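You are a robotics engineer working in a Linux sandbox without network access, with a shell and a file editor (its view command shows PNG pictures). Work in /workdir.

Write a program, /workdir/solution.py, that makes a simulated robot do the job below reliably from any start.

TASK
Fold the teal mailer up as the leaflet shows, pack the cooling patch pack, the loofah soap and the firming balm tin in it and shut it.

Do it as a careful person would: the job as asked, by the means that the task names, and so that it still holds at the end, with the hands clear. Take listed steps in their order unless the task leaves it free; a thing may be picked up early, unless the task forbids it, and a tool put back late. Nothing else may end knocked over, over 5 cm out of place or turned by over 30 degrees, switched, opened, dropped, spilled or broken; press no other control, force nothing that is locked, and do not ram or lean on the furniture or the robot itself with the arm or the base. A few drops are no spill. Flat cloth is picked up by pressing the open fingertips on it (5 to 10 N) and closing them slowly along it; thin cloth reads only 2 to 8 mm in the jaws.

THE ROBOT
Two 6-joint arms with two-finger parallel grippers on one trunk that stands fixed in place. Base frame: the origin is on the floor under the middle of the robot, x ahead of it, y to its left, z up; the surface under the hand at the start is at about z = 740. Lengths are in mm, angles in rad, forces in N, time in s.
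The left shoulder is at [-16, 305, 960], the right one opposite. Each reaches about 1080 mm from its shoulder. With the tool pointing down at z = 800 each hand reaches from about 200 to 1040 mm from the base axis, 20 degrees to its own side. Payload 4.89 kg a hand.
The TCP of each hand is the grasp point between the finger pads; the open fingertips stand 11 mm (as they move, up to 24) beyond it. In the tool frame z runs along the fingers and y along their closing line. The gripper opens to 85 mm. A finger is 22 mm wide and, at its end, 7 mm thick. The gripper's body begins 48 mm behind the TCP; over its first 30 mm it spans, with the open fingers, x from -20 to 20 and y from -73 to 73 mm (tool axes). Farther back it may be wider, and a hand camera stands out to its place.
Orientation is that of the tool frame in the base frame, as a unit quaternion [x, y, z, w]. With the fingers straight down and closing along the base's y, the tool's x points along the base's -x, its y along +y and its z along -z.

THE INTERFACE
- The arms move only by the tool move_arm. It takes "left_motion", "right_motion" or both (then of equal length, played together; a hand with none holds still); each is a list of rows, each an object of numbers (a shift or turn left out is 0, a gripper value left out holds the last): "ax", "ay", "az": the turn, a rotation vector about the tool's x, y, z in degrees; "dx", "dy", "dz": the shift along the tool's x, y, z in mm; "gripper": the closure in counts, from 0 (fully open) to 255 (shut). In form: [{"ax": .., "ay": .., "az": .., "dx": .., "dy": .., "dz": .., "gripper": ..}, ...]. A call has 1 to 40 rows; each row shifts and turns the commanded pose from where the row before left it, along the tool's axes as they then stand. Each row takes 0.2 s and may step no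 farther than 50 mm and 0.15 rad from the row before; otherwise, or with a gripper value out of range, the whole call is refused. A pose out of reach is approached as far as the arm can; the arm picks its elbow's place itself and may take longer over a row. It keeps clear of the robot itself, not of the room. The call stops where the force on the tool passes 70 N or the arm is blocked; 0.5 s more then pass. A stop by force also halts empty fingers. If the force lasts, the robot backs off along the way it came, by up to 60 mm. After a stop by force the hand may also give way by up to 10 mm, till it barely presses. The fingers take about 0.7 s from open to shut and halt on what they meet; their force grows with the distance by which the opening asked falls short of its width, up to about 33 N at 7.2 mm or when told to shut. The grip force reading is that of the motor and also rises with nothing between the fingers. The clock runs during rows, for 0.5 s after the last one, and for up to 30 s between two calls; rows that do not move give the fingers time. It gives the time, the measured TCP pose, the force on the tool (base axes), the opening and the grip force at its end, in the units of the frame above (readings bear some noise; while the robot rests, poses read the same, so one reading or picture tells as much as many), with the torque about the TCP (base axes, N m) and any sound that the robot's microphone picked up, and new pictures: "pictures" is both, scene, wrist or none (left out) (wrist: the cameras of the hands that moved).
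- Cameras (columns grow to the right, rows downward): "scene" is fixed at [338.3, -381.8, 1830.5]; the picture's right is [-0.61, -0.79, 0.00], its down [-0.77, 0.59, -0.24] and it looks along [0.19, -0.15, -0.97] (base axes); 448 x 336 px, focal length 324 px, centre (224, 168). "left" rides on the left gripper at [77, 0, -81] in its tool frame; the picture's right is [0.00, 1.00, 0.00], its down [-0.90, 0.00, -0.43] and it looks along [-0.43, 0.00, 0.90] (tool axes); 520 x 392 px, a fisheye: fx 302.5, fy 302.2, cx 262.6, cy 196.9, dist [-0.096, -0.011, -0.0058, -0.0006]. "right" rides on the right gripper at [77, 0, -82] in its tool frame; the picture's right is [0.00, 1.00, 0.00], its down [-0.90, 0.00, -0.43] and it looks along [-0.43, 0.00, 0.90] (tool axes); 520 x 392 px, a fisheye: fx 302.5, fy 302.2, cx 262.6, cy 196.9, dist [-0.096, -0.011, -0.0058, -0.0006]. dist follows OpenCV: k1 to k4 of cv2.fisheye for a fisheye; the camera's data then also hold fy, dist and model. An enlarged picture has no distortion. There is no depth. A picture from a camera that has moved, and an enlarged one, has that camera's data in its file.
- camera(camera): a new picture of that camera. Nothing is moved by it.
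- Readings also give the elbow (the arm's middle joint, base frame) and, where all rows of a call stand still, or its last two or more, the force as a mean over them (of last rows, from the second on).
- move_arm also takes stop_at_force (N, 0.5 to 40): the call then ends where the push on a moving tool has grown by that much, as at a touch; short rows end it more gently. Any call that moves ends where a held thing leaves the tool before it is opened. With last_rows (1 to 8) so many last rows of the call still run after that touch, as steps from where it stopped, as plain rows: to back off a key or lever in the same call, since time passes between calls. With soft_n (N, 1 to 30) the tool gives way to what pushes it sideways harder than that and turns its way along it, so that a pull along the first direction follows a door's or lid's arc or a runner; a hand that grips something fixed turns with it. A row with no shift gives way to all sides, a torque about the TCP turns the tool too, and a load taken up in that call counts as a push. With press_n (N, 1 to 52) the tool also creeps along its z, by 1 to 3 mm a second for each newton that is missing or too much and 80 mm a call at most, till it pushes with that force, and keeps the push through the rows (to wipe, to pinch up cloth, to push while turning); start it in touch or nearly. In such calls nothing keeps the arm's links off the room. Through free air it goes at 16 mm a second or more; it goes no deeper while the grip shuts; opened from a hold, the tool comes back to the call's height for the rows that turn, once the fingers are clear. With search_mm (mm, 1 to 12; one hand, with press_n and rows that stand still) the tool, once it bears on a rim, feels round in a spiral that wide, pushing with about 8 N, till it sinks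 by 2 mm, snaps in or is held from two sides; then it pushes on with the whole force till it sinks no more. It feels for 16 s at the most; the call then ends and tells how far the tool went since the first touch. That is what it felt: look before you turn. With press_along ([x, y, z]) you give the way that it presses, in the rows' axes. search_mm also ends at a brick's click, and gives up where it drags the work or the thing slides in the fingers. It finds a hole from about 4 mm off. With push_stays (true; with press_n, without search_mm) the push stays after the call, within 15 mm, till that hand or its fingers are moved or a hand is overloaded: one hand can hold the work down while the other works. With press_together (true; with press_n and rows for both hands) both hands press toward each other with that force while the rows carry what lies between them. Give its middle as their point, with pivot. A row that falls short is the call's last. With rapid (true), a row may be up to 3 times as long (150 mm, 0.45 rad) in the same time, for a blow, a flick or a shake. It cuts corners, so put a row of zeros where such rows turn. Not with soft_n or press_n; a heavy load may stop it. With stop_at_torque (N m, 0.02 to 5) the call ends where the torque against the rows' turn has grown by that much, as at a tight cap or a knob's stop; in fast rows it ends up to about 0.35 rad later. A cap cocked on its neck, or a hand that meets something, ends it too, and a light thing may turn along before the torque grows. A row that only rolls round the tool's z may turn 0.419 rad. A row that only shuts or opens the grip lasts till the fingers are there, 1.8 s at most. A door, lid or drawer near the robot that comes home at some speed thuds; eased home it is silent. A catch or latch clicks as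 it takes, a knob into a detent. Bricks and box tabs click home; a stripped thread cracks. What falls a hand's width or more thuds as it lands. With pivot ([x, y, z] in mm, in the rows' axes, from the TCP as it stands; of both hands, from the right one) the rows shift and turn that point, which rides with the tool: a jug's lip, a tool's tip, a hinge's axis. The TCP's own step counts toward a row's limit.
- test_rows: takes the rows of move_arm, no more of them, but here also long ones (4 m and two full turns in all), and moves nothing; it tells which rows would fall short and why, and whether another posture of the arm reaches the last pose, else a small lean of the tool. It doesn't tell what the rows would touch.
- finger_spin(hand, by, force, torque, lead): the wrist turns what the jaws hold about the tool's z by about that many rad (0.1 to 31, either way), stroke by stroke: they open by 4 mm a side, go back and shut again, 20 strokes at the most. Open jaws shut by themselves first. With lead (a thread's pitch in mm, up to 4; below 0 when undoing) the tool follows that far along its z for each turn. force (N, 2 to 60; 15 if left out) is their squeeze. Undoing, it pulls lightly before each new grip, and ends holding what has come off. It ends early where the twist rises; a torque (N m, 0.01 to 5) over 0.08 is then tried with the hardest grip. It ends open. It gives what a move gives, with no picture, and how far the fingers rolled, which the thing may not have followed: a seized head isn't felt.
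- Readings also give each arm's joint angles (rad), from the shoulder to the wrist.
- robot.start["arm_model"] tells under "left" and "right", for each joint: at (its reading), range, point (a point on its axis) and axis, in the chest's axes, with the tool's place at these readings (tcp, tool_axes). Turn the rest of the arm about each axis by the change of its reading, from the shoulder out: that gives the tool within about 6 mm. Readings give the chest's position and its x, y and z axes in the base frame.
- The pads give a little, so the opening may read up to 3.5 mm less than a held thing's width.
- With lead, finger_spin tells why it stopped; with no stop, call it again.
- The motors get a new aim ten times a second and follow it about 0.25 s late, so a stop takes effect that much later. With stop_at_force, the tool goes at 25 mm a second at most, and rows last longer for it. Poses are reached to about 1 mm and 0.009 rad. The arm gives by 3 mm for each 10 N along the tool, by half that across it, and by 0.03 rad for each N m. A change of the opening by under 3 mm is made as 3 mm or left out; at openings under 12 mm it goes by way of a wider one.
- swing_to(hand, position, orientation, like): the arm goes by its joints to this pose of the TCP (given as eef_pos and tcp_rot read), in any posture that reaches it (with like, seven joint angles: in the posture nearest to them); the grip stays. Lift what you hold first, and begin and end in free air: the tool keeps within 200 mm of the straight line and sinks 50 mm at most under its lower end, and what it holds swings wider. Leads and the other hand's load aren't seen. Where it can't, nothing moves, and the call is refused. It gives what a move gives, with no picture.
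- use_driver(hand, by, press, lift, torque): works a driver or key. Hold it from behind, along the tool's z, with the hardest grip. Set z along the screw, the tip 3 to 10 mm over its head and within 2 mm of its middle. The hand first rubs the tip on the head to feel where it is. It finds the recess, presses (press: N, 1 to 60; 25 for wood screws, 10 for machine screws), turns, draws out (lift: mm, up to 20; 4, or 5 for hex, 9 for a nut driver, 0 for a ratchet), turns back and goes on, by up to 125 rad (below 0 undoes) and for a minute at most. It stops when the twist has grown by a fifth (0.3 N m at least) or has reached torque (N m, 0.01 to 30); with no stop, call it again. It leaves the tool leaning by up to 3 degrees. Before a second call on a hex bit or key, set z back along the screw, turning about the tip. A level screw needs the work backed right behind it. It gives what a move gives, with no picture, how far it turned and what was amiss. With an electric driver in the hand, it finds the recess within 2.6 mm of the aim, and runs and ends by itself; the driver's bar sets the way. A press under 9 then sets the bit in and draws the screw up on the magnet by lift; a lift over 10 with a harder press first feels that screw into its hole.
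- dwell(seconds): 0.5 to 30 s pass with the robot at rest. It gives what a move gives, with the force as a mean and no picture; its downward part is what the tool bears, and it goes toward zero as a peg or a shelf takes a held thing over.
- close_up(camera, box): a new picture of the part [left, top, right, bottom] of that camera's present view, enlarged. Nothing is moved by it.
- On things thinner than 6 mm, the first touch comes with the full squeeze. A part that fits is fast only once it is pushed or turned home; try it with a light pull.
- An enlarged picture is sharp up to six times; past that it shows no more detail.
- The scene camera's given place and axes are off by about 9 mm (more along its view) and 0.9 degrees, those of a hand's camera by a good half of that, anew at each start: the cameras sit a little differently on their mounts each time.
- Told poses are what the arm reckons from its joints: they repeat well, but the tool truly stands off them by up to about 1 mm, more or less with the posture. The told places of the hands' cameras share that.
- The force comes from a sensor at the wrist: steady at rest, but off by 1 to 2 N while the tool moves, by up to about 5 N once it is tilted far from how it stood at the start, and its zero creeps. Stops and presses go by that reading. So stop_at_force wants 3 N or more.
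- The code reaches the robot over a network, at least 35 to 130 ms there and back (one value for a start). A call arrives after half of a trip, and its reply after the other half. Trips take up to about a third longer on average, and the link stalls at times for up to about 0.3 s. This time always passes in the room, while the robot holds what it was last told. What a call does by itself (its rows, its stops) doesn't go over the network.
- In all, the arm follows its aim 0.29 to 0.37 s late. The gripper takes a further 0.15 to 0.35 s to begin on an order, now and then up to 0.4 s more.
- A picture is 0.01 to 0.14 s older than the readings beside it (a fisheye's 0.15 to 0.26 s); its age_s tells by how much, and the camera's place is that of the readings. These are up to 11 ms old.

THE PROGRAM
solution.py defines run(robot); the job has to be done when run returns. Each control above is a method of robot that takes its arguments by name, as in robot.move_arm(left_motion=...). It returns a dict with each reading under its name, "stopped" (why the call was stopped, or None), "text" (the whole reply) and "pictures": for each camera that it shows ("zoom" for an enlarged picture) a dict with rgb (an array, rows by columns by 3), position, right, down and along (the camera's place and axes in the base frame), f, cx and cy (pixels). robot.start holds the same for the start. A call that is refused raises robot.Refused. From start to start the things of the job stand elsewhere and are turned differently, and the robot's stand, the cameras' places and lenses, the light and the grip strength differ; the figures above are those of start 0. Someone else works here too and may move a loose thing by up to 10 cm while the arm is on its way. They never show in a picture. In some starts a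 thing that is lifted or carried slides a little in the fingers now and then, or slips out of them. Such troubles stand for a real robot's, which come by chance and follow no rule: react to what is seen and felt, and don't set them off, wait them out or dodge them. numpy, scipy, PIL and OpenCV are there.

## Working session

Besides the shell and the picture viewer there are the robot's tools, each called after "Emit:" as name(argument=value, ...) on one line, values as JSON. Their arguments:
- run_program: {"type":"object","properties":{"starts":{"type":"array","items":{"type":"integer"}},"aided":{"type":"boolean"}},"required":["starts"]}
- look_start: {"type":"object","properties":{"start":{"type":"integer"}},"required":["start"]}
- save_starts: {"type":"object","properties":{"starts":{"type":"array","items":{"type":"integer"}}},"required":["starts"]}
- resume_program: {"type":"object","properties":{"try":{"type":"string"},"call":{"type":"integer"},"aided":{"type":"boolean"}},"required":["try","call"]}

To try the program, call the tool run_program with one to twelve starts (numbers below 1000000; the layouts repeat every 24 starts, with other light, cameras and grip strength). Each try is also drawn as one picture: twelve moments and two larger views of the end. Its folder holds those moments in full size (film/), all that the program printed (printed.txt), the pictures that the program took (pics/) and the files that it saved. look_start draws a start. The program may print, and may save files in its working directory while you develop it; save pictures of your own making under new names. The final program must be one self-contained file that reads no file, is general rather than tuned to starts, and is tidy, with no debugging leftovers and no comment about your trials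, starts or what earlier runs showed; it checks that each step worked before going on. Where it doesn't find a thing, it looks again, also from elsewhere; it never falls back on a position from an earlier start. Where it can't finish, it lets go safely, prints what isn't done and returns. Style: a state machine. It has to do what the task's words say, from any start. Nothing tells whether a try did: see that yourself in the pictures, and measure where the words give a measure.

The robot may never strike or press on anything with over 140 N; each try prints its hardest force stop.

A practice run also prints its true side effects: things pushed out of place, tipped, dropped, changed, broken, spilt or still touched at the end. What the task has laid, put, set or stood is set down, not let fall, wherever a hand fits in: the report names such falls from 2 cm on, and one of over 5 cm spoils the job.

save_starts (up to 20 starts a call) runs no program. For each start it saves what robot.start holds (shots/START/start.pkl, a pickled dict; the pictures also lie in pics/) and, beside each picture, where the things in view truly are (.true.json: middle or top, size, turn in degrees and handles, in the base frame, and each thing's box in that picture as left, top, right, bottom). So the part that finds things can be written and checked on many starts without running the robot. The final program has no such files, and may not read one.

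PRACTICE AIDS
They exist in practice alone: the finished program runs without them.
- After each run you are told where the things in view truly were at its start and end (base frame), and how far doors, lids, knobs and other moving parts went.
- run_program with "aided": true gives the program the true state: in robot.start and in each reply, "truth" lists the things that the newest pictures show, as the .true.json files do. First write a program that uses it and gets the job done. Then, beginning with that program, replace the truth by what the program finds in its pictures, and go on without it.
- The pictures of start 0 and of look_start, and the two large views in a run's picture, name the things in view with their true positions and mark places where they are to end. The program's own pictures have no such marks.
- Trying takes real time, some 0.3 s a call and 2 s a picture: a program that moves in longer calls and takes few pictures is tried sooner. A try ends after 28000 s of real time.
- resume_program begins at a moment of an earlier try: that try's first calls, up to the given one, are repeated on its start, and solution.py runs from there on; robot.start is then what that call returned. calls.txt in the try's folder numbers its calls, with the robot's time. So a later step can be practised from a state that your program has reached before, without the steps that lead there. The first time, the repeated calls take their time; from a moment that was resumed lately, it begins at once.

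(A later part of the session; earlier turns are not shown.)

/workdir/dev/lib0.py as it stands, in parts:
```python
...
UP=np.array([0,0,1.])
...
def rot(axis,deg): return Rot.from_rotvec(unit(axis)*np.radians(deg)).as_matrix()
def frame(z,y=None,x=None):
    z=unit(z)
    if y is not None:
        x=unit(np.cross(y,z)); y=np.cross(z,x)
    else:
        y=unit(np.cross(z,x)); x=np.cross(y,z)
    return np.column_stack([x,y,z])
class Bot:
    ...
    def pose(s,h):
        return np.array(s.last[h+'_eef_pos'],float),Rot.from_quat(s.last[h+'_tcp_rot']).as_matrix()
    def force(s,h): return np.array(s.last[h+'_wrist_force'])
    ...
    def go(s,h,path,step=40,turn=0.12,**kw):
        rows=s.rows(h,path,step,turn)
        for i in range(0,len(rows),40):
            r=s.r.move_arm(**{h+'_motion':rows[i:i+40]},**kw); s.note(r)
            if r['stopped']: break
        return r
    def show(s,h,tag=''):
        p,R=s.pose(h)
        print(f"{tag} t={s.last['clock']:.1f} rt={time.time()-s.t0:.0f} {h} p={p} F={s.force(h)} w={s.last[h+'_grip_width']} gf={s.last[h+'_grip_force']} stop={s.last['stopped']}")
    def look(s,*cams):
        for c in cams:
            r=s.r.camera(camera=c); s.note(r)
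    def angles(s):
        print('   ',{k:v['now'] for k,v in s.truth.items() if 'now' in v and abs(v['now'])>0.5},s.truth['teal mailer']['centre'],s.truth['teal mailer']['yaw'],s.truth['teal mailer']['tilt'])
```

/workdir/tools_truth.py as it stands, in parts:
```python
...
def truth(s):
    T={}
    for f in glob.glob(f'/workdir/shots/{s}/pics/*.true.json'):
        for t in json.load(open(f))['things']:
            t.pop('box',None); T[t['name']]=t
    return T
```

Emit:
resume_program(try="runs/006_start8", call=14, aided=true)

```text
start 8: the program ran to its end; ended at 51 s after 16 calls; force stops 0; side effects: none; picture: runs/007_start8/film.png
truly, at the start (base frame, mm): teal mailer middle [699.0, -79.0, 741.0], turned -70.0 degrees; cooling patch pack middle [443.0, 31.0, 749.0], turned 168.0 degrees; teal mailer inside top [702.0, -78.0, 743.0], turned -70.0 degrees; loofah soap middle [526.0, 103.0, 750.0], turned -8.0 degrees; firming balm tin middle [1029.0, -105.0, 749.0], turned 91.0 degrees; teal mailer right front ear middle [656.0, -216.0, 741.0], turned to -0.0 degrees (shut 90.0, open 0.0); wiring chart middle [768.0, 386.0, 873.0], turned 135.0 degrees; teal mailer left inner wall middle [635.0, 101.0, 741.0], turned to 0.0 degrees (shut 90.0, open 0.0); teal mailer right wall top middle [751.0, -228.0, 741.0], turned to 0.0 degrees (shut 90.0, open 0.0); teal mailer right inner wall middle [763.0, -259.0, 741.0], turned to 0.0 degrees (shut 90.0, open 0.0); teal mailer right outer wall middle [740.0, -196.0, 741.0], turned to -0.0 degrees (shut 90.0, open 0.0); teal mailer left wall top middle [646.0, 70.0, 741.0], turned to 0.0 degrees (shut 90.0, open 0.0); teal mailer front wall middle [617.0, -108.0, 741.0], turned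 to 0.0 degrees (shut 90.0, open 0.0); teal mailer left outer wall middle [657.0, 38.0, 741.0], turned to -0.0 degrees (shut 90.0, open 0.0); teal mailer left back ear middle [741.0, 58.0, 741.0], turned to 0.0 degrees (shut 90.0, open 0.0); teal mailer right back ear middle [818.0, -159.0, 741.0], turned to 0.0 degrees (shut 90.0, open 0.0)
truly, at the end (base frame, mm): teal mailer middle [706.0, -78.0, 741.0], turned -69.0 degrees; cooling patch pack middle [443.0, 31.0, 749.0], turned 168.0 degrees; teal mailer inside top [709.0, -76.0, 743.0], turned -69.0 degrees; loofah soap middle [526.0, 103.0, 750.0], turned -8.0 degrees; firming balm tin middle [1029.0, -105.0, 749.0], turned 91.0 degrees; teal mailer front wall middle [625.0, -109.0, 745.0], turned to 7.1 degrees (shut 90.0, open 0.0); teal mailer back wall middle [787.0, -46.0, 741.0], turned to -0.0 degrees (shut 90.0, open 0.0); teal mailer right front ear middle [668.0, -216.0, 745.0], turned to -0.0 degrees (shut 90.0, open 0.0); teal mailer left back ear middle [743.0, 61.0, 742.0], turned to 0.2 degrees (shut 90.0, open 0.0); teal mailer left outer wall middle [660.0, 38.0, 742.0], turned to 0.4 degrees (shut 90.0, open 0.0); teal mailer lid middle [866.0, -15.0, 742.0], turned to 0.1 degrees (shut 90.0, open 0.0); teal mailer left wall top middle [648.0, 69.0, 742.0], turned to -0.0 degrees (shut 90.0, open 0.0); teal mailer right outer wall middle [751.0, -193.0, 742.0], turned to 0.6 degrees (shut 90.0, open 0.0); teal mailer left front ear middle [584.0, -2.0, 745.0], turned to -0.0 degrees (shut 90.0, open 0.0); teal mailer right back ear middle [827.0, -153.0, 742.0], turned to 0.1 degrees (shut 90.0, open 0.0); teal mailer left lid wing middle [828.0, 83.0, 742.0], turned to 0.0 degrees (shut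 90.0, open 0.0)
truly, parts that move: teal mailer right front ear turns from 90 (shut) to 0 (open) degrees: -0 at the start, -0 to -0 on the way, -0 at the end; teal mailer left inner wall turns from 90 (shut) to 0 (open) degrees: 0 at the start, 0 to 0 on the way, -0 at the end; teal mailer right wall top turns from 90 (shut) to 0 (open) degrees: 0 at the start, 0 to 0 on the way, -0 at the end; teal mailer right inner wall turns from 90 (shut) to 0 (open) degrees: 0 at the start, 0 to 0 on the way, 0 at the end; teal mailer right outer wall turns from 90 (shut) to 0 (open) degrees: -0 at the start, -0 to 0.6 on the way, 0.6 at the end; teal mailer left wall top turns from 90 (shut) to 0 (open) degrees: 0 at the start, 0 to 0 on the way, -0 at the end; teal mailer front wall turns from 90 (shut) to 0 (open) degrees: 0 at the start, 0 to 7.9 on the way, 7.1 at the end; teal mailer left outer wall turns from 90 (shut) to 0 (open) degrees: -0 at the start, -0 to 0.7 on the way, 0.4 at the end
released 19.9 tip [-120.8    5.7] F [-0.2 -0.2 -0.1] FL [-2.6 -1.8 19.6] None     {'front wall': 1.1} [702.0, -79.0, 741.0] -70.0 0
down 20.8 tip [-120.8    0.8] F [-0.3 -0.1  0.1] FL [-2.7 -1.9 20. ] None     {'front wall': 1.1} [702.0, -79.0, 741.0] -70.0 0
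pressed 23.2 tip [-115.9    0.5] F [ 1.8 -8.2  2.3] FL [-2.8  0.  19.2] None     {} [703.0, -78.0, 741.0] -70.0 0
lifted 24.6 tip [-115.2    9.8] F [ 3.4 -6.5 -2.1] FL [-3.  -0.1 20. ] None     {'back wall': 0.9, 'front wall': 6.4} [703.0, -78.0, 742.0] -69.0 1
lifted 26.1 tip [-114.3   19.6] F [ 2.  -4.8 -1.6] FL [-2.8  0.2 20.8] None     {'back wall': 3.7, 'front wall': 7.9, 'left outer wall': 0.7, 'right outer wall': 0.6} [703.0, -78.0, 745.0] -69.0 4
60 27.8 tip [-86.6  45.9] F [-0.2 -0.6  0.3] FL [-3.7  4.2 20.2] None     {'front wall': 7.1, 'right outer wall': 0.6} [706.0, -77.0, 741.0] -69.0 0
rel 29.9 tip [-124.6   15.1] F [0.  0.1 0.1] FL [-3.5  4.1 20.3] None     {'front wall': 7.1, 'right outer wall': 0.6} [706.0, -77.0, 741.0] -69.0 0
90 31.6 tip [-58.5  52.4] F [-0.3 -0.3 -0.1] FL [-3.3  3.9 20.7] None     {'front wall': 7.1, 'right outer wall': 0.6} [706.0, -77.0, 741.0] -69.0 0
rel 33.5 tip [-109.5   35.5] F [-0.1  0.1  0.1] FL [-3.4  4.1 20.3] None     {'front wall': 7.1, 'right outer wall': 0.6} [706.0, -78.0, 741.0] -69.0 0
110 35.8 tip [-41.1  49.1] F [-0.2 -0.2  0. ] FL [-3.3  3.6 20.7] None     {'front wall': 7.1, 'right outer wall': 0.6} [706.0, -78.0, 741.0] -69.0 0
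rel 38.1 tip [-109.7   34.1] F [0.  0.1 0.2] FL [-3.2  4.  20. ] None     {'front wall': 7.1, 'right outer wall': 0.6} [706.0, -78.0, 741.0] -69.0 0
130 40.8 tip [-25.9  41.1] F [ 0.  -0.5  0.4] FL [-3.6  4.7 20.3] None     {'front wall': 7.1, 'right outer wall': 0.6} [706.0, -78.0, 741.0] -69.0 0
rel 43.3 tip [-109.4   35. ] F [ 0.2 -0.1 -0.3] FL [-3.2  4.9 20.1] None     {'front wall': 7.1, 'right outer wall': 0.6} [706.0, -78.0, 741.0] -69.0 0
    {'front wall': 7.1, 'right outer wall': 0.6} [706.0, -78.0, 741.0] -69.0 0
    {'front wall': 7.1, 'right outer wall': 0.6} [706.0, -78.0, 741.0] -69.0 0
```

```bash
cd /workdir; cat > dev/e5.py <<'E'
def run(robot):
    b=Bot(robot)
    m=b.truth['teal mailer']; C=np.array(m['centre']); C[2]=740; M=rot(UP,m['yaw'])
    W=lambda x,y,z:C+M@np.array([x,y,z],float)
    ex,ey=M[:,0],M[:,1]
    tip=lambda R,P:P-R[:,2]*24
    RL=frame(rot(ex,-30)@-UP,x=-ey)
    RL=rot(ey,-15)@RL
    b.go('left',[(W(-30,30,150),RL,255),(tip(RL,W(-10,-5,14)),RL)]); b.show('left')
    b.go('left',[(None,None)]*8,press_n=30,push_stays=True,press_along=[float(v) for v in RL.T@-UP]); b.show('left')
    RR=frame(-UP,x=-ey)
    X=35
    P=lambda y,z:tip(RR,W(X,y-11,z))
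    def st(tag):
        p=M.T@(b.pose('right')[0]-C); print(tag,round(b.last['clock'],1),'tip',np.array([p[1]+11,p[2]-24]),'F',M.T@b.force('right'),'FL',M.T@b.force('left'),b.last['stopped'],end=' ')
        b.angles()
    b.go('right',[(P(-130,60),RR,255),(P(-122,6),RR)]);b.go('right',[(P(-122,0.7),RR)]); st('a')
    pa=[float(v) for v in RR.T@ey]
    b.go('right',[(None,None)]*5,press_n=8,press_along=pa); st('pressed')
    b.go('right',[(b.pose('right')[0]+UP*9,None)],step=3,press_n=8,press_along=pa,pictures='wrist'); st('lifted')
    b.go('right',[(b.pose('right')[0]-ey*5,None)],pictures='wrist'); st('released')
    b.go('right',[(P(-120,1),None)]); st('down')
    b.go('right',[(None,None)]*3,press_n=6,press_along=pa); st('pressed')
    b.go('right',[(b.pose('right')[0]+UP*18+ey*4,None)],step=3,press_n=6,press_along=pa,pictures='wrist'); st('lifted')
    b.go('right',[(b.pose('right')[0]-ey*15-UP*10,None)],pictures='wrist'); st('released')
    def arc(a0,a1,r=58,drop=6):
        out=[]
        for a in np.linspace(a0,a1,int(abs(a1-a0)/8)+2)[1:]:
            t=np.radians(a)
            if a<=90: out.append((P(-56.5-61*np.cos(t)-1.5,1.5+61*np.sin(t)-12),RR))
            else: out.append((P(-56.5-50*np.cos(t)-1.5*np.sin(t),1.5+50*np.sin(t)-1.5*np.cos(t)),RR))
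        return out
    b.go('right',[(P(-116,9),RR)]+arc(22,60),pictures='wrist'); st('60')
    b.go('right',[(P(-115,25),RR)],step=8,pictures='wrist'); st('rel')
    for a in (90,110):
        b.go('right',[(P(-100,35),RR)]+arc(60,a),pictures='wrist'); st(str(a))
        b.go('right',[(P(-100,35),RR)],step=10,pictures='wrist'); st('rel')
    robot.dwell(seconds=6); b.look('right'); b.angles()
    b.go('left',[(b.pose('left')[0]+UP*60+ey*40,None)],pictures='both'); b.angles()
E
cat dev/lib0.py dev/e5.py > solution.py
```

```text
(no output)
```

Emit:
run_program(starts=[8], aided=true)

```text
start 8: the program ran to its end; ended at 38 s after 20 calls; force stops 0; side effects: none; picture: runs/008_start8/film.png
truly, at the start (base frame, mm): teal mailer middle [699.0, -79.0, 741.0], turned -70.0 degrees; cooling patch pack middle [443.0, 31.0, 749.0], turned 168.0 degrees; teal mailer inside top [702.0, -78.0, 743.0], turned -70.0 degrees; loofah soap middle [526.0, 103.0, 750.0], turned -8.0 degrees; firming balm tin middle [1029.0, -105.0, 749.0], turned 91.0 degrees; teal mailer right front ear middle [656.0, -216.0, 741.0], turned to -0.0 degrees (shut 90.0, open 0.0); wiring chart middle [768.0, 386.0, 873.0], turned 135.0 degrees; teal mailer left inner wall middle [635.0, 101.0, 741.0], turned to 0.0 degrees (shut 90.0, open 0.0); teal mailer right wall top middle [751.0, -228.0, 741.0], turned to 0.0 degrees (shut 90.0, open 0.0); teal mailer right inner wall middle [763.0, -259.0, 741.0], turned to 0.0 degrees (shut 90.0, open 0.0); teal mailer right outer wall middle [740.0, -196.0, 741.0], turned to -0.0 degrees (shut 90.0, open 0.0); teal mailer left wall top middle [646.0, 70.0, 741.0], turned to 0.0 degrees (shut 90.0, open 0.0); teal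 mailer front wall middle [617.0, -108.0, 741.0], turned to 0.0 degrees (shut 90.0, open 0.0); teal mailer left outer wall middle [657.0, 38.0, 741.0], turned to -0.0 degrees (shut 90.0, open 0.0); teal mailer left back ear middle [741.0, 58.0, 741.0], turned to 0.0 degrees (shut 90.0, open 0.0); teal mailer right back ear middle [818.0, -159.0, 741.0], turned to 0.0 degrees (shut 90.0, open 0.0)
truly, at the end (base frame, mm): teal mailer middle [701.0, -79.0, 742.0], turned -70.0 degrees; cooling patch pack middle [443.0, 31.0, 749.0], turned 168.0 degrees; teal mailer inside top [705.0, -77.0, 743.0], turned -70.0 degrees; loofah soap middle [526.0, 103.0, 750.0], turned -8.0 degrees; firming balm tin middle [1029.0, -105.0, 749.0], turned 91.0 degrees; teal mailer front wall middle [620.0, -108.0, 742.0], turned to 0.3 degrees (shut 90.0, open 0.0); teal mailer back wall middle [783.0, -49.0, 742.0], turned to 0.0 degrees (shut 90.0, open 0.0); teal mailer right front ear middle [660.0, -216.0, 742.0], turned to 0.0 degrees (shut 90.0, open 0.0); teal mailer left back ear middle [743.0, 59.0, 742.0], turned to 0.0 degrees (shut 90.0, open 0.0); teal mailer left outer wall middle [659.0, 38.0, 742.0], turned to 0.0 degrees (shut 90.0, open 0.0); teal mailer lid middle [864.0, -20.0, 742.0], turned to -0.0 degrees (shut 90.0, open 0.0); teal mailer right outer wall middle [743.0, -195.0, 742.0], turned to 0.0 degrees (shut 90.0, open 0.0); teal mailer right back ear middle [821.0, -158.0, 742.0], turned to 0.0 degrees (shut 90.0, open 0.0); teal mailer left front ear middle [582.0, 1.0, 742.0], turned to 0.0 degrees (shut 90.0, open 0.0); teal mailer left wall top middle [648.0, 70.0, 742.0], turned to -0.0 degrees (shut 90.0, open 0.0); teal mailer left lid wing middle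 [829.0, 78.0, 742.0], turned to 0.0 degrees (shut 90.0, open 0.0)
truly, parts that move: teal mailer right front ear turns from 90 (shut) to 0 (open) degrees: -0 at the start, -0 to -0 on the way, 0 at the end; teal mailer left inner wall turns from 90 (shut) to 0 (open) degrees: 0 at the start, 0 to 0 on the way, 0 at the end; teal mailer right wall top turns from 90 (shut) to 0 (open) degrees: 0 at the start, 0 to 0 on the way, -0 at the end; teal mailer right inner wall turns from 90 (shut) to 0 (open) degrees: 0 at the start, 0 to 0 on the way, 0 at the end; teal mailer right outer wall turns from 90 (shut) to 0 (open) degrees: -0 at the start, -0 to -0 on the way, 0 at the end; teal mailer left wall top turns from 90 (shut) to 0 (open) degrees: 0 at the start, 0 to 0 on the way, -0 at the end; teal mailer front wall turns from 90 (shut) to 0 (open) degrees: 0 at the start, 0 to 6.9 on the way, 0.3 at the end; teal mailer left outer wall turns from 90 (shut) to 0 (open) degrees: -0 at the start, -0 to -0 on the way, 0 at the end
 t=3.1 rt=2 left p=[700.3 -62.6 774.5] F=[-1.1 -1.   1.5] w=0.0 gf=18.6 stop=None
 t=5.3 rt=6 left p=[700.  -62.5 768. ] F=[-10.6   1.9  31.2] w=0.0 gf=14.9 stop=None
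a 9.8 tip [-121.8    0.6] F [-0.2 -0.   0.2] FL [-5.3 -8.9 31.2] None     {} [699.0, -79.0, 741.0] -70.0 0
pressed 11.5 tip [-116.3    0.4] F [ 2.4 -6.7  3. ] FL [-3.2 -5.4 29.8] None     {} [700.0, -79.0, 741.0] -70.0 0
lifted 12.8 tip [-115.5    7.7] F [ 1.5 -5.5 -1.9] FL [-3.2 -5.4 30.3] None     {'front wall': 6.9} [700.0, -79.0, 741.0] -70.0 0
released 13.7 tip [-118.4    9.2] F [ 0.1 -0.4 -0.1] FL [-3.4 -5.2 29.8] None     {} [700.0, -79.0, 741.0] -70.0 0
down 14.6 tip [-120.3    1.6] F [-0.  -0.3  0.4] FL [-3.1 -5.4 30.4] None     {} [700.0, -79.0, 741.0] -70.0 0
pressed 15.9 tip [-116.3    1.4] F [ 0.1 -3.1  1.2] FL [-3.2 -5.4 30. ] None     {} [700.0, -79.0, 741.0] -70.0 0
lifted 17.9 tip [-110.9   19.4] F [-0.1 -0.1 -0.4] FL [-3.1 -4.9 29.7] None     {} [700.0, -79.0, 741.0] -70.0 0
released 18.8 tip [-125.5   10. ] F [-0.1  0.1  0.1] FL [-3.2 -5.1 29.7] None     {} [700.0, -79.0, 741.0] -70.0 0
60 20.7 tip [-89.   41.3] F [-0.2 -0.2 -0.7] FL [-3.2 -5.2 29.8] None     {} [700.0, -79.0, 741.0] -70.0 0
rel 22.4 tip [-114.5   25.5] F [0.2 0.2 0.2] FL [-3.  -4.7 29.5] None     {} [700.0, -79.0, 741.0] -70.0 0
90 24.1 tip [-58.2  49.7] F [ 0.3 -0.6 -0.3] FL [-3.  -5.3 29.8] None     {} [700.0, -79.0, 741.0] -70.0 0
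rel 25.7 tip [-100.4   35.6] F [ 0.1 -0.   0.4] FL [-2.8 -4.6 29.3] None     {} [700.0, -79.0, 741.0] -70.0 0
110 28.0 tip [-40.4  49.1] F [ 0.3 -0.5 -0.3] FL [-3.  -5.1 30.1] None     {} [700.0, -79.0, 741.0] -70.0 0
rel 30.3 tip [-100.2   35.7] F [ 0.1  0.4 -0.3] FL [-3.2 -4.4 29.3] None     {} [700.0, -79.0, 741.0] -70.0 0
    {} [700.0, -79.0, 741.0] -70.0 0
    {} [701.0, -79.0, 742.0] -70.0 0
```

```bash
cd /workdir; head -7 runs/008_start8/calls.txt; cat > dev/e6.py <<'E'
def run(robot):
    b=Bot(robot)
    C=np.array([700.5,-78.6,740.]); M=rot(UP,-70)
    W=lambda x,y,z:C+M@np.array([x,y,z],float)
    ex,ey=M[:,0],M[:,1]
    tip=lambda R,P:P-R[:,2]*24
    RR=frame(-UP,x=-ey)
    X=35
    P=lambda y,z:tip(RR,W(X,y-11,z))
    def st(tag):
        p=M.T@(b.pose('right')[0]-C); print(tag,round(b.last['clock'],1),'tip',np.array([p[1]+11,p[2]-24]),'F',M.T@b.force('right'),'FL',M.T@b.force('left'),b.last['stopped'],end=' ')
        b.angles()
    def rel(a0,a1):
        p=b.pose('right')[0]; f=lambda a:61*(-ey*np.cos(np.radians(a))+UP*np.sin(np.radians(a)))
        return [(p+f(a)-f(a0),None) for a in np.linspace(a0,a1,4)[1:]]
    for a0,a1 in ((0,10),(10,20),(20,30)):
        t=np.radians((a0+a1)/2)
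        pa=[float(v) for v in RR.T@(ey*np.cos(t)-UP*np.sin(t))]
        b.go('right',rel(a0,a1)+[(None,None)]*0,press_n=9,press_along=pa,pictures='wrist'); st('lifted')
    b.go('right',[(b.pose('right')[0]-ey*15-UP*5,None)],pictures='wrist'); st('released')
    def arc(a0,a1,r=58,drop=6):
        out=[]
        for a in np.linspace(a0,a1,int(abs(a1-a0)/8)+2)[1:]:
            t=np.radians(a)
            if a<=90: out.append((P(-56.5-61*np.cos(t)-1.5,1.5+61*np.sin(t)-12),RR))
            else: out.append((P(-56.5-50*np.cos(t)-1.5*np.sin(t),1.5+50*np.sin(t)-1.5*np.cos(t)),RR))
        return out
    b.go('right',[(P(-120,2),None)]); st('down')
    pa=[float(v) for v in RR.T@ey]
    b.go('right',[(None,None)]*4,press_n=6,press_along=pa,pictures='wrist'); st('pressed')
    b.go('right',rel(12,45),press_n=6,press_along=pa,pictures='wrist'); st('lifted')
    b.go('right',arc(45,60),pictures='wrist'); st('60')
    b.go('right',[(P(-115,25),RR)],step=8,pictures='wrist'); st('rel')
    for a in (90,110):
        b.go('right',[(P(-100,35),RR)]+arc(60,a),pictures='wrist'); st(str(a))
        b.go('right',[(P(-100,35),RR)],step=10,pictures='wrist'); st('rel')
    robot.dwell(seconds=6); b.look('right'); b.angles()
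E
cat dev/lib0.py dev/e6.py > solution.py
```

```text
1 3.1 s move_arm
2 5.3 s move_arm
3 8.0 s move_arm
4 9.8 s move_arm
5 11.5 s move_arm
6 12.8 s move_arm
7 13.7 s move_arm
```

Emit:
resume_program(try="runs/008_start8", call=5, aided=true)

```text
start 8: the program ran to its end; ended at 37 s after 15 calls; force stops 0; side effects: kit box is still touched; picture: runs/009_start8/film.png
truly, at the start (base frame, mm): teal mailer middle [699.0, -79.0, 741.0], turned -70.0 degrees; cooling patch pack middle [443.0, 31.0, 749.0], turned 168.0 degrees; teal mailer inside top [702.0, -78.0, 743.0], turned -70.0 degrees; loofah soap middle [526.0, 103.0, 750.0], turned -8.0 degrees; firming balm tin middle [1029.0, -105.0, 749.0], turned 91.0 degrees; teal mailer right front ear middle [656.0, -216.0, 741.0], turned to -0.0 degrees (shut 90.0, open 0.0); wiring chart middle [768.0, 386.0, 873.0], turned 135.0 degrees; teal mailer left inner wall middle [635.0, 101.0, 741.0], turned to 0.0 degrees (shut 90.0, open 0.0); teal mailer right wall top middle [751.0, -228.0, 741.0], turned to 0.0 degrees (shut 90.0, open 0.0); teal mailer right inner wall middle [763.0, -259.0, 741.0], turned to 0.0 degrees (shut 90.0, open 0.0); teal mailer right outer wall middle [740.0, -196.0, 741.0], turned to -0.0 degrees (shut 90.0, open 0.0); teal mailer left wall top middle [646.0, 70.0, 741.0], turned to 0.0 degrees (shut 90.0, open 0.0); teal mailer front wall middle [617.0, -108.0, 741.0], turned to 0.0 degrees (shut 90.0, open 0.0); teal mailer left outer wall middle [657.0, 38.0, 741.0], turned to -0.0 degrees (shut 90.0, open 0.0); teal mailer left back ear middle [741.0, 58.0, 741.0], turned to 0.0 degrees (shut 90.0, open 0.0); teal mailer right back ear middle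 [818.0, -159.0, 741.0], turned to 0.0 degrees (shut 90.0, open 0.0)
truly, at the end (base frame, mm): teal mailer middle [702.0, -78.0, 741.0], turned -70.0 degrees; cooling patch pack middle [443.0, 31.0, 749.0], turned 168.0 degrees; teal mailer inside top [705.0, -77.0, 743.0], turned -70.0 degrees; loofah soap middle [526.0, 103.0, 750.0], turned -8.0 degrees; firming balm tin middle [1029.0, -105.0, 749.0], turned 91.0 degrees; teal mailer front wall middle [620.0, -108.0, 742.0], turned to 1.0 degrees (shut 90.0, open 0.0); teal mailer back wall middle [783.0, -48.0, 742.0], turned to 0.0 degrees (shut 90.0, open 0.0); teal mailer right front ear middle [661.0, -216.0, 742.0], turned to 0.0 degrees (shut 90.0, open 0.0); teal mailer left outer wall middle [659.0, 38.0, 742.0], turned to 0.1 degrees (shut 90.0, open 0.0); teal mailer left back ear middle [742.0, 59.0, 742.0], turned to 0.0 degrees (shut 90.0, open 0.0); teal mailer left front ear middle [581.0, 0.0, 742.0], turned to 0.0 degrees (shut 90.0, open 0.0); teal mailer right outer wall middle [745.0, -195.0, 742.0], turned to 0.0 degrees (shut 90.0, open 0.0); teal mailer left wall top middle [647.0, 70.0, 742.0], turned to -0.0 degrees (shut 90.0, open 0.0); teal mailer right back ear middle [822.0, -156.0, 742.0], turned to 0.0 degrees (shut 90.0, open 0.0); teal mailer lid middle [863.0, -19.0, 742.0], turned to -0.0 degrees (shut 90.0, open 0.0); teal mailer right wall top middle [756.0, -226.0, 742.0], turned to -0.0 degrees (shut 90.0, open 0.0)
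truly, parts that move: teal mailer right front ear turns from 90 (shut) to 0 (open) degrees: -0 at the start, -0 to -0 on the way, 0 at the end; teal mailer left inner wall turns from 90 (shut) to 0 (open) degrees: 0 at the start, 0 to 0 on the way, 0 at the end; teal mailer right wall top turns from 90 (shut) to 0 (open) degrees: 0 at the start, 0 to 0 on the way, -0 at the end; teal mailer right inner wall turns from 90 (shut) to 0 (open) degrees: 0 at the start, 0 to 0 on the way, 0 at the end; teal mailer right outer wall turns from 90 (shut) to 0 (open) degrees: -0 at the start, -0 to 0.1 on the way, 0 at the end; teal mailer left wall top turns from 90 (shut) to 0 (open) degrees: 0 at the start, 0 to 0 on the way, -0 at the end; teal mailer front wall turns from 90 (shut) to 0 (open) degrees: 0 at the start, 0 to 7.9 on the way, 1 at the end; teal mailer left outer wall turns from 90 (shut) to 0 (open) degrees: -0 at the start, -0 to 0.1 on the way, 0.1 at the end
lifted 12.8 tip [-116.2    9.1] F [ 1.5 -6.1 -1.6] FL [-3.4 -4.1 30.2] None     {'front wall': 7.9} [701.0, -79.0, 741.0] -70.0 0
lifted 14.1 tip [-110.2   20.5] F [ 0.4 -0.5 -0.2] FL [-4.2 -3.3 29.9] None     {} [701.0, -78.0, 741.0] -70.0 0
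lifted 15.4 tip [-100.3   27.9] F [ 0.2 -0.3 -0.4] FL [-4.  -2.9 30. ] None     {} [701.0, -78.0, 741.0] -70.0 0
released 16.3 tip [-115.2   22.7] F [-0.   0.2  0.1] FL [-4.  -3.  29.8] None     {} [701.0, -78.0, 741.0] -70.0 0
down 17.2 tip [-119.7    2.7] F [-0.  -0.1  0.2] FL [-4.4 -3.5 30.4] None     {} [701.0, -78.0, 741.0] -70.0 0
pressed 18.6 tip [-115.9    1.9] F [ 0.4 -3.2  0. ] FL [-4.1 -3.  30. ] None     {} [701.0, -78.0, 741.0] -70.0 0
lifted 19.9 tip [-103.8   33. ] F [ 0.3 -0.4  0. ] FL [-4.1 -2.7 29.3] None     {'front wall': 1.0} [702.0, -78.0, 741.0] -70.0 0
60 21.0 tip [-88.6  41.8] F [-0.1 -0.4 -0.2] FL [-4.2 -2.6 29.8] None     {'front wall': 1.0} [702.0, -78.0, 741.0] -70.0 0
rel 22.5 tip [-114.7   25.4] F [-0.1  0.4 -0.1] FL [-4.1 -2.5 29.9] None     {'front wall': 1.0} [702.0, -78.0, 741.0] -70.0 0
90 24.2 tip [-58.1  50.7] F [-0.3 -0.4 -0.3] FL [-3.9 -2.5 29.7] None     {'front wall': 1.0} [702.0, -78.0, 741.0] -70.0 0
rel 25.9 tip [-100.    35.1] F [0.2 0.2 0.1] FL [-4.1 -2.4 29.5] None     {'front wall': 1.0} [702.0, -78.0, 741.0] -70.0 0
110 28.4 tip [-40.9  49. ] F [-0.4 -0.5  0.1] FL [-3.6 -2.4 30. ] None     {'front wall': 1.0} [702.0, -78.0, 741.0] -70.0 0
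rel 30.6 tip [-100.1   34.8] F [ 0.2  0.2 -0.3] FL [-3.9 -2.1 29.4] None     {'front wall': 1.0} [702.0, -78.0, 741.0] -70.0 0
    {'front wall': 1.0} [702.0, -78.0, 741.0] -70.0 0
```

```bash
cd /workdir; cat > dev/e7.py <<'E'
def run(robot):
    b=Bot(robot)
    C=np.array([701.5,-78.3,740.]); M=rot(UP,-70)
    W=lambda x,y,z:C+M@np.array([x,y,z],float)
    ex,ey=M[:,0],M[:,1]
    tip=lambda R,P:P-R[:,2]*24
    RR=frame(-UP,x=-ey)
    X=35
    P=lambda y,z:tip(RR,W(X,y-11,z))
    def st(tag):
        p=M.T@(b.pose('right')[0]-C); F=M.T@b.force('right'); y=p[1]+11;z=p[2]-24
        print(tag,round(b.last['clock'],1),'tip',np.array([y,z]),'F',F,'Mom %.3f'%((-F[2]*(-56.5-y)-F[1]*(z-1.5))/1000),'FL',M.T@b.force('left'),b.last['stopped'],end=' ')
        b.angles()
    def rel(a0,a1,n=2):
        p=b.pose('right')[0]; f=lambda a:61*(-ey*np.cos(np.radians(a))+UP*np.sin(np.radians(a)))
        return [(p+f(a)-f(a0),None) for a in np.linspace(a0,a1,n+1)[1:]]
    RL=b.pose('left')[1]
    b.go('left',[(None,None)]*5,press_n=45,push_stays=True,press_along=[float(v) for v in RL.T@-UP]); b.show('left')
    b.go('right',[(None,None)]*5,press_n=16,press_along=[float(v) for v in RR.T@ey]); st('pressed')
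    for a0,a1 in ((0,8),(8,12),(12,16),(16,22),(22,30),(30,40)):
        t=np.radians((a0+a1)/2)
        pa=[float(v) for v in RR.T@(ey*np.cos(t)-UP*np.sin(t))]
        b.go('right',rel(a0,a1),press_n=16,press_along=pa,pictures='wrist'); st('lifted')
    b.go('right',[(b.pose('right')[0]-ey*20-UP*5,None)],pictures='wrist'); st('released')
    if b.truth['front wall']['now']<8: return
    def arc(a0,a1,r=58,drop=6):
        out=[]
        for a in np.linspace(a0,a1,int(abs(a1-a0)/8)+2)[1:]:
            t=np.radians(a)
            if a<=90: out.append((P(-56.5-61*np.cos(t)-1.5,1.5+61*np.sin(t)-14),RR))
            else: out.append((P(-56.5-50*np.cos(t)-1.5*np.sin(t),1.5+50*np.sin(t)-1.5*np.cos(t)),RR))
        return out
    a=b.truth['front wall']['now']
    b.go('right',[(P(-120,max(2,61*np.sin(np.radians(a))-13)),None)]); st('down')
    pa=[float(v) for v in RR.T@ey]
    b.go('right',[(None,None)]*4,press_n=4,press_along=pa,pictures='wrist'); st('pressed')
    b.go('right',arc(a,60),pictures='wrist'); st('60')
    b.go('right',[(P(-115,25),RR)],step=8,pictures='wrist'); st('rel')
    for a in (90,110):
        b.go('right',[(P(-100,35),RR)]+arc(60,a),pictures='wrist'); st(str(a))
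        b.go('right',[(P(-100,35),RR)],step=10,pictures='wrist'); st('rel')
    robot.dwell(seconds=6); b.look('right'); b.angles()
E
cat dev/lib0.py dev/e7.py > solution.py
```

```text
(no output)
```

Emit:
resume_program(try="runs/008_start8", call=5, aided=true)

```text
start 8: the program ran to its end; ended at 23 s after 9 calls; force stops 0; side effects: kit box is still touched; picture: runs/010_start8/film.png
truly, at the start (base frame, mm): teal mailer middle [699.0, -79.0, 741.0], turned -70.0 degrees; cooling patch pack middle [443.0, 31.0, 749.0], turned 168.0 degrees; teal mailer inside top [702.0, -78.0, 743.0], turned -70.0 degrees; loofah soap middle [526.0, 103.0, 750.0], turned -8.0 degrees; firming balm tin middle [1029.0, -105.0, 749.0], turned 91.0 degrees; teal mailer right front ear middle [656.0, -216.0, 741.0], turned to -0.0 degrees (shut 90.0, open 0.0); wiring chart middle [768.0, 386.0, 873.0], turned 135.0 degrees; teal mailer left inner wall middle [635.0, 101.0, 741.0], turned to 0.0 degrees (shut 90.0, open 0.0); teal mailer right wall top middle [751.0, -228.0, 741.0], turned to 0.0 degrees (shut 90.0, open 0.0); teal mailer right inner wall middle [763.0, -259.0, 741.0], turned to 0.0 degrees (shut 90.0, open 0.0); teal mailer right outer wall middle [740.0, -196.0, 741.0], turned to -0.0 degrees (shut 90.0, open 0.0); teal mailer left wall top middle [646.0, 70.0, 741.0], turned to 0.0 degrees (shut 90.0, open 0.0); teal mailer front wall middle [617.0, -108.0, 741.0], turned to 0.0 degrees (shut 90.0, open 0.0); teal mailer left outer wall middle [657.0, 38.0, 741.0], turned to -0.0 degrees (shut 90.0, open 0.0); teal mailer left back ear middle [741.0, 58.0, 741.0], turned to 0.0 degrees (shut 90.0, open 0.0); teal mailer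 right back ear middle [818.0, -159.0, 741.0], turned to 0.0 degrees (shut 90.0, open 0.0)
truly, at the end (base frame, mm): teal mailer middle [704.0, -77.0, 741.0], turned -69.0 degrees; cooling patch pack middle [443.0, 31.0, 749.0], turned 168.0 degrees; teal mailer inside top [707.0, -76.0, 743.0], turned -69.0 degrees; loofah soap middle [526.0, 103.0, 750.0], turned -8.0 degrees; firming balm tin middle [1029.0, -105.0, 749.0], turned 91.0 degrees; teal mailer front wall middle [622.0, -108.0, 742.0], turned to 0.1 degrees (shut 90.0, open 0.0); teal mailer back wall middle [785.0, -47.0, 742.0], turned to 0.0 degrees (shut 90.0, open 0.0); teal mailer right front ear middle [664.0, -215.0, 742.0], turned to 0.0 degrees (shut 90.0, open 0.0); teal mailer left outer wall middle [660.0, 39.0, 742.0], turned to 0.1 degrees (shut 90.0, open 0.0); teal mailer left back ear middle [743.0, 60.0, 742.0], turned to 0.0 degrees (shut 90.0, open 0.0); teal mailer left front ear middle [583.0, 0.0, 742.0], turned to 0.0 degrees (shut 90.0, open 0.0); teal mailer right outer wall middle [747.0, -193.0, 742.0], turned to 0.1 degrees (shut 90.0, open 0.0); teal mailer left wall top middle [648.0, 71.0, 742.0], turned to 0.0 degrees (shut 90.0, open 0.0); teal mailer right back ear middle [824.0, -155.0, 742.0], turned to 0.0 degrees (shut 90.0, open 0.0); teal mailer lid middle [865.0, -17.0, 742.0], turned to -0.0 degrees (shut 90.0, open 0.0); teal mailer right wall top middle [759.0, -225.0, 742.0], turned to -0.0 degrees (shut 90.0, open 0.0)
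truly, parts that move: teal mailer right front ear turns from 90 (shut) to 0 (open) degrees: -0 at the start, -0 to -0 on the way, 0 at the end; teal mailer left inner wall turns from 90 (shut) to 0 (open) degrees: 0 at the start, 0 to 0 on the way, 0 at the end; teal mailer right wall top turns from 90 (shut) to 0 (open) degrees: 0 at the start, 0 to 0 on the way, -0 at the end; teal mailer right inner wall turns from 90 (shut) to 0 (open) degrees: 0 at the start, 0 to 0 on the way, 0 at the end; teal mailer right outer wall turns from 90 (shut) to 0 (open) degrees: -0 at the start, -0 to 0.1 on the way, 0.1 at the end; teal mailer left wall top turns from 90 (shut) to 0 (open) degrees: 0 at the start, 0 to 0 on the way, 0 at the end; teal mailer front wall turns from 90 (shut) to 0 (open) degrees: 0 at the start, 0 to 9.4 on the way, 0.1 at the end; teal mailer left outer wall turns from 90 (shut) to 0 (open) degrees: -0 at the start, -0 to 0.1 on the way, 0.1 at the end
 t=13.2 rt=5 left p=[701.3 -61.6 767.6] F=[-10.9   3.1  45.5] w=0.0 gf=14.2 stop=None
pressed 14.9 tip [-117.1    0.6] F [  1.  -11.9   4.5] Mom -0.283 FL [-6.3 -5.8 44.6] None     {} [701.0, -78.0, 741.0] -70.0 0
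lifted 15.9 tip [-115.5    7.2] F [  2.3 -12.6  -1.2] Mom 0.142 FL [-6.6 -3.6 43.7] None     {'front wall': 6.1} [702.0, -78.0, 741.0] -70.0 0
lifted 17.3 tip [-114.6   10.6] F [  3.5 -14.7  -1. ] Mom 0.192 FL [-6.6 -3.5 44.1] None     {'front wall': 9.4} [702.0, -78.0, 741.0] -70.0 0
lifted 18.4 tip [-107.6   16.9] F [ 0.1 -0.1  0.1] Mom -0.003 FL [-6.7 -1.6 43.4] None     {} [704.0, -77.0, 741.0] -69.0 0
lifted 19.5 tip [-99.2  21.1] F [ 0.2 -0.5 -0.5] Mom 0.031 FL [-6.5 -1.7 43.1] None     {} [704.0, -77.0, 741.0] -69.0 0
lifted 20.6 tip [-89.5  25.4] F [-0.1 -0.2 -0.2] Mom 0.011 FL [-6.3 -1.9 42.9] None     {} [704.0, -77.0, 741.0] -69.0 0
lifted 21.7 tip [-77.8  29.9] F [ 0.1 -0.1 -0.3] Mom 0.010 FL [-5.9 -1.7 43.3] None     {} [704.0, -77.0, 741.0] -69.0 0
released 22.6 tip [-97.9  25.7] F [-0.1  0.4 -0.4] Mom 0.008 FL [-5.7 -1.6 42.9] None     {} [704.0, -77.0, 741.0] -69.0 0
```

```bash
cd /workdir; sed -n 5,12p runs/010_start8/calls.txt; cat > dev/e8.py <<'E'
def run(robot):
    b=Bot(robot)
    C=np.array([702,-78.,740.]); M=rot(UP,-70)
    ex,ey=M[:,0],M[:,1]
    def st(tag):
        p=M.T@(b.pose('right')[0]-C); F=M.T@b.force('right'); y=p[1]+11;z=p[2]-24
        R=M.T@b.pose('right')[1]
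        print(tag,round(b.last['clock'],1),'tip',np.array([y,z]),'F',F,'T',M.T@b.last['right_wrist_torque']*10,'Mom %.3f'%((-F[2]*(-56.5-y)-F[1]*(z-1.5))/1000),'zax',R[:,2]*57.3,b.last['right_grip_width'],b.truth.get('front wall',{}).get('now'))
    def rel(a0,a1,n=1):
        p=b.pose('right')[0]; f=lambda a:61*(-ey*np.cos(np.radians(a))+UP*np.sin(np.radians(a)))
        return [(p+f(a)-f(a0),None) for a in np.linspace(a0,a1,n+1)[1:]]
    st('s')
    for a in np.arange(9,24,1.5):
        b.go('right',rel(a,a+1.5),pictures='wrist'); st('lifted')
        if b.truth['front wall']['now']<6: break
E
cat dev/lib0.py dev/e8.py > solution.py
```

```text
5 11.5 s move_arm
6 13.2 s move_arm
7 14.9 s move_arm
8 15.9 s move_arm
9 17.3 s move_arm
10 18.4 s move_arm
11 19.5 s move_arm
12 20.6 s move_arm
```

Emit:
resume_program(try="runs/010_start8", call=9, aided=true)

```text
start 8: the program ran to its end; ended at 26 s after 10 calls; force stops 0; side effects: kit box is still touched; kit box front is still touched; picture: runs/011_start8/film.png
truly, at the start (base frame, mm): teal mailer middle [699.0, -79.0, 741.0], turned -70.0 degrees; cooling patch pack middle [443.0, 31.0, 749.0], turned 168.0 degrees; teal mailer inside top [702.0, -78.0, 743.0], turned -70.0 degrees; loofah soap middle [526.0, 103.0, 750.0], turned -8.0 degrees; firming balm tin middle [1029.0, -105.0, 749.0], turned 91.0 degrees; teal mailer right front ear middle [656.0, -216.0, 741.0], turned to -0.0 degrees (shut 90.0, open 0.0); wiring chart middle [768.0, 386.0, 873.0], turned 135.0 degrees; teal mailer left inner wall middle [635.0, 101.0, 741.0], turned to 0.0 degrees (shut 90.0, open 0.0); teal mailer right wall top middle [751.0, -228.0, 741.0], turned to 0.0 degrees (shut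 90.0, open 0.0); teal mailer right inner wall middle [763.0, -259.0, 741.0], turned to 0.0 degrees (shut 90.0, open 0.0); teal mailer right outer wall middle [740.0, -196.0, 741.0], turned to -0.0 degrees (shut 90.0, open 0.0); teal mailer left wall top middle [646.0, 70.0, 741.0], turned to 0.0 degrees (shut 90.0, open 0.0); teal mailer front wall middle [617.0, -108.0, 741.0], turned to 0.0 degrees (shut 90.0, open 0.0); teal mailer left outer wall middle [657.0, 38.0, 741.0], turned to -0.0 degrees (shut 90.0, open 0.0); teal mailer left back ear middle [741.0, 58.0, 741.0], turned to 0.0 degrees (shut 90.0, open 0.0); teal mailer right back ear middle [818.0, -159.0, 741.0], turned to 0.0 degrees (shut 90.0, open 0.0)
truly, at the end (base frame, mm): teal mailer middle [703.0, -78.0, 741.0], turned -70.0 degrees; cooling patch pack middle [443.0, 31.0, 749.0], turned 168.0 degrees; teal mailer inside top [706.0, -76.0, 743.0], turned -70.0 degrees; loofah soap middle [526.0, 103.0, 750.0], turned -8.0 degrees; firming balm tin middle [1029.0, -105.0, 749.0], turned 91.0 degrees; teal mailer front wall middle [624.0, -107.0, 755.0], turned to 25.5 degrees (shut 90.0, open 0.0); teal mailer back wall middle [784.0, -47.0, 742.0], turned to 0.0 degrees (shut 90.0, open 0.0); teal mailer right front ear middle [665.0, -214.0, 754.0], turned to 0.0 degrees (shut 90.0, open 0.0); teal mailer left outer wall middle [660.0, 39.0, 742.0], turned to 0.0 degrees (shut 90.0, open 0.0); teal mailer left back ear middle [743.0, 60.0, 742.0], turned to 0.0 degrees (shut 90.0, open 0.0); teal mailer left front ear middle [585.0, 1.0, 754.0], turned to 0.0 degrees (shut 90.0, open 0.0); teal mailer right outer wall middle [746.0, -194.0, 742.0], turned to 0.1 degrees (shut 90.0,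 open 0.0); teal mailer left wall top middle [648.0, 70.0, 742.0], turned to -0.0 degrees (shut 90.0, open 0.0); teal mailer right back ear middle [823.0, -156.0, 742.0], turned to 0.0 degrees (shut 90.0, open 0.0); teal mailer lid middle [864.0, -18.0, 742.0], turned to -0.0 degrees (shut 90.0, open 0.0); teal mailer right wall top middle [757.0, -226.0, 742.0], turned to -0.0 degrees (shut 90.0, open 0.0)
truly, parts that move: teal mailer right front ear turns from 90 (shut) to 0 (open) degrees: -0 at the start, -0 to -0 on the way, 0 at the end; teal mailer left inner wall turns from 90 (shut) to 0 (open) degrees: 0 at the start, 0 to 0 on the way, 0 at the end; teal mailer right wall top turns from 90 (shut) to 0 (open) degrees: 0 at the start, 0 to 0 on the way, -0 at the end; teal mailer right inner wall turns from 90 (shut) to 0 (open) degrees: 0 at the start, 0 to 0 on the way, 0 at the end; teal mailer right outer wall turns from 90 (shut) to 0 (open) degrees: -0 at the start, -0 to 0.1 on the way, 0.1 at the end; teal mailer left wall top turns from 90 (shut) to 0 (open) degrees: 0 at the start, 0 to 0 on the way, -0 at the end; teal mailer front wall turns from 90 (shut) to 0 (open) degrees: 0 at the start, 0 to 25.5 on the way, 25.5 at the end; teal mailer left outer wall turns from 90 (shut) to 0 (open) degrees: -0 at the start, -0 to 0.1 on the way, 0 at the end
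s 17.3 tip [-115.3   10.7] F [  3.5 -14.7  -1. ] T [-2.9 -0.4 -0.6] Mom 0.194 zax [  0.3  -1.  -57.3] 0.0 9.4
lifted 18.2 tip [-114.9   12.5] F [  3.4 -15.1  -1.2] T [-2.9 -0.7 -0.6] Mom 0.236 zax [  0.3  -1.  -57.3] 0.0 11.1
lifted 19.1 tip [-114.5   14.2] F [  3.4 -15.1  -0.8] T [-2.9 -0.7 -0.6] Mom 0.238 zax [  0.3  -1.  -57.3] 0.0 12.7
lifted 19.9 tip [-114.1   15.6] F [  3.2 -14.9  -0.9] T [-2.9 -0.9 -0.6] Mom 0.262 zax [  0.3  -1.  -57.3] 0.0 14.1
lifted 20.8 tip [-113.8   17.1] F [  3.1 -14.5  -1. ] T [-3.  -0.9 -0.6] Mom 0.284 zax [  0.4  -1.  -57.3] 0.0 15.5
lifted 21.8 tip [-112.8   18.5] F [  3.4 -14.   -0.8] T [-3.1 -0.7 -0.6] Mom 0.283 zax [  0.4  -1.  -57.3] 0.0 17.0
lifted 22.7 tip [-112.7   20.3] F [  3.5 -13.8  -0.8] T [-2.9 -0.4 -0.6] Mom 0.305 zax [  0.4  -1.  -57.3] 0.0 18.6
lifted 23.6 tip [-112.3   21.9] F [  3.  -13.4  -0.5] T [-3.1 -1.1 -0.5] Mom 0.302 zax [  0.4  -1.  -57.3] 0.0 20.4
lifted 24.6 tip [-111.3   23.2] F [  3.  -14.8   0.5] T [-2.9 -1.2 -0.5] Mom 0.294 zax [  0.4  -1.  -57.3] 0.0 21.5
lifted 25.5 tip [-110.4   25.5] F [  3.  -14.    0.7] T [-2.6 -1.  -0.6] Mom 0.298 zax [  0.3  -0.9 -57.3] 0.0 23.9
lifted 26.4 tip [-110.1   27.1] F [  2.  -12.4   0.6] T [-2.3 -0.8 -0.4] Mom 0.286 zax [  0.3  -0.8 -57.3] 0.0 25.5
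```

```bash
cd /workdir; cat > dev/e9.py <<'E'
def run(robot):
    b=Bot(robot)
    C=np.array([703,-78.,740.]); M=rot(UP,-70)
    ex,ey=M[:,0],M[:,1]
    W=lambda x,y,z:C+M@np.array([x,y,z],float)
    tip=lambda R,P:P-R[:,2]*24
    RR=frame(-UP,x=-ey)
    P=lambda y,z:tip(RR,W(35,y-11,z))
    def st(tag):
        p=M.T@(b.pose('right')[0]-C); F=M.T@b.force('right'); y=p[1]+11;z=p[2]-24
        print(tag,round(b.last['clock'],1),'tip',np.array([y,z]),'F',F,'Mom %.3f'%((-F[2]*(-56.5-y)-F[1]*(z-1.5))/1000),b.last['stopped'],end=''); b.angles()
    def rel(a0,a1,n=1):
        p=b.pose('right')[0]; f=lambda a:61*(-ey*np.cos(np.radians(a))+UP*np.sin(np.radians(a)))
        return [(p+f(a)-f(a0),None) for a in np.linspace(a0,a1,n+1)[1:]]
    b.go('right',rel(25.5,45,5),pictures='wrist'); st('lifted')
    b.go('right',[(P(-118,22),None)],step=6,pictures='wrist'); st('released')
    if b.truth['front wall']['now']<8: return
    def arc(a0,a1,r=58,drop=6):
        out=[]
        for a in np.linspace(a0,a1,int(abs(a1-a0)/8)+2)[1:]:
            t=np.radians(a)
            if a<=90: out.append((P(-56.5-61*np.cos(t)-1.5,1.5+61*np.sin(t)-14),RR))
            else: out.append((P(-56.5-50*np.cos(t)-1.5*np.sin(t),1.5+50*np.sin(t)-1.5*np.cos(t)),RR))
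        return out
    a=b.truth['front wall']['now']
    b.go('right',[(P(-118,max(2,61*np.sin(np.radians(a))-13)),None)]); st('down')
    b.go('right',arc(a,45),pictures='wrist'); st('45')
    b.go('right',arc(45,60),pictures='wrist'); st('60')
    b.go('right',[(P(-115,25),RR)],step=8,pictures='wrist'); st('rel')
    for a in (90,110,125):
        b.go('right',[(P(-100,35),RR)]+arc(60,a),pictures='wrist'); st(str(a))
        b.go('right',[(P(-100,35),RR)],step=10,pictures='wrist'); st('rel')
    robot.dwell(seconds=8); b.look('right'); b.angles()
E
cat dev/lib0.py dev/e9.py > solution.py
```

```text
(no output)
```

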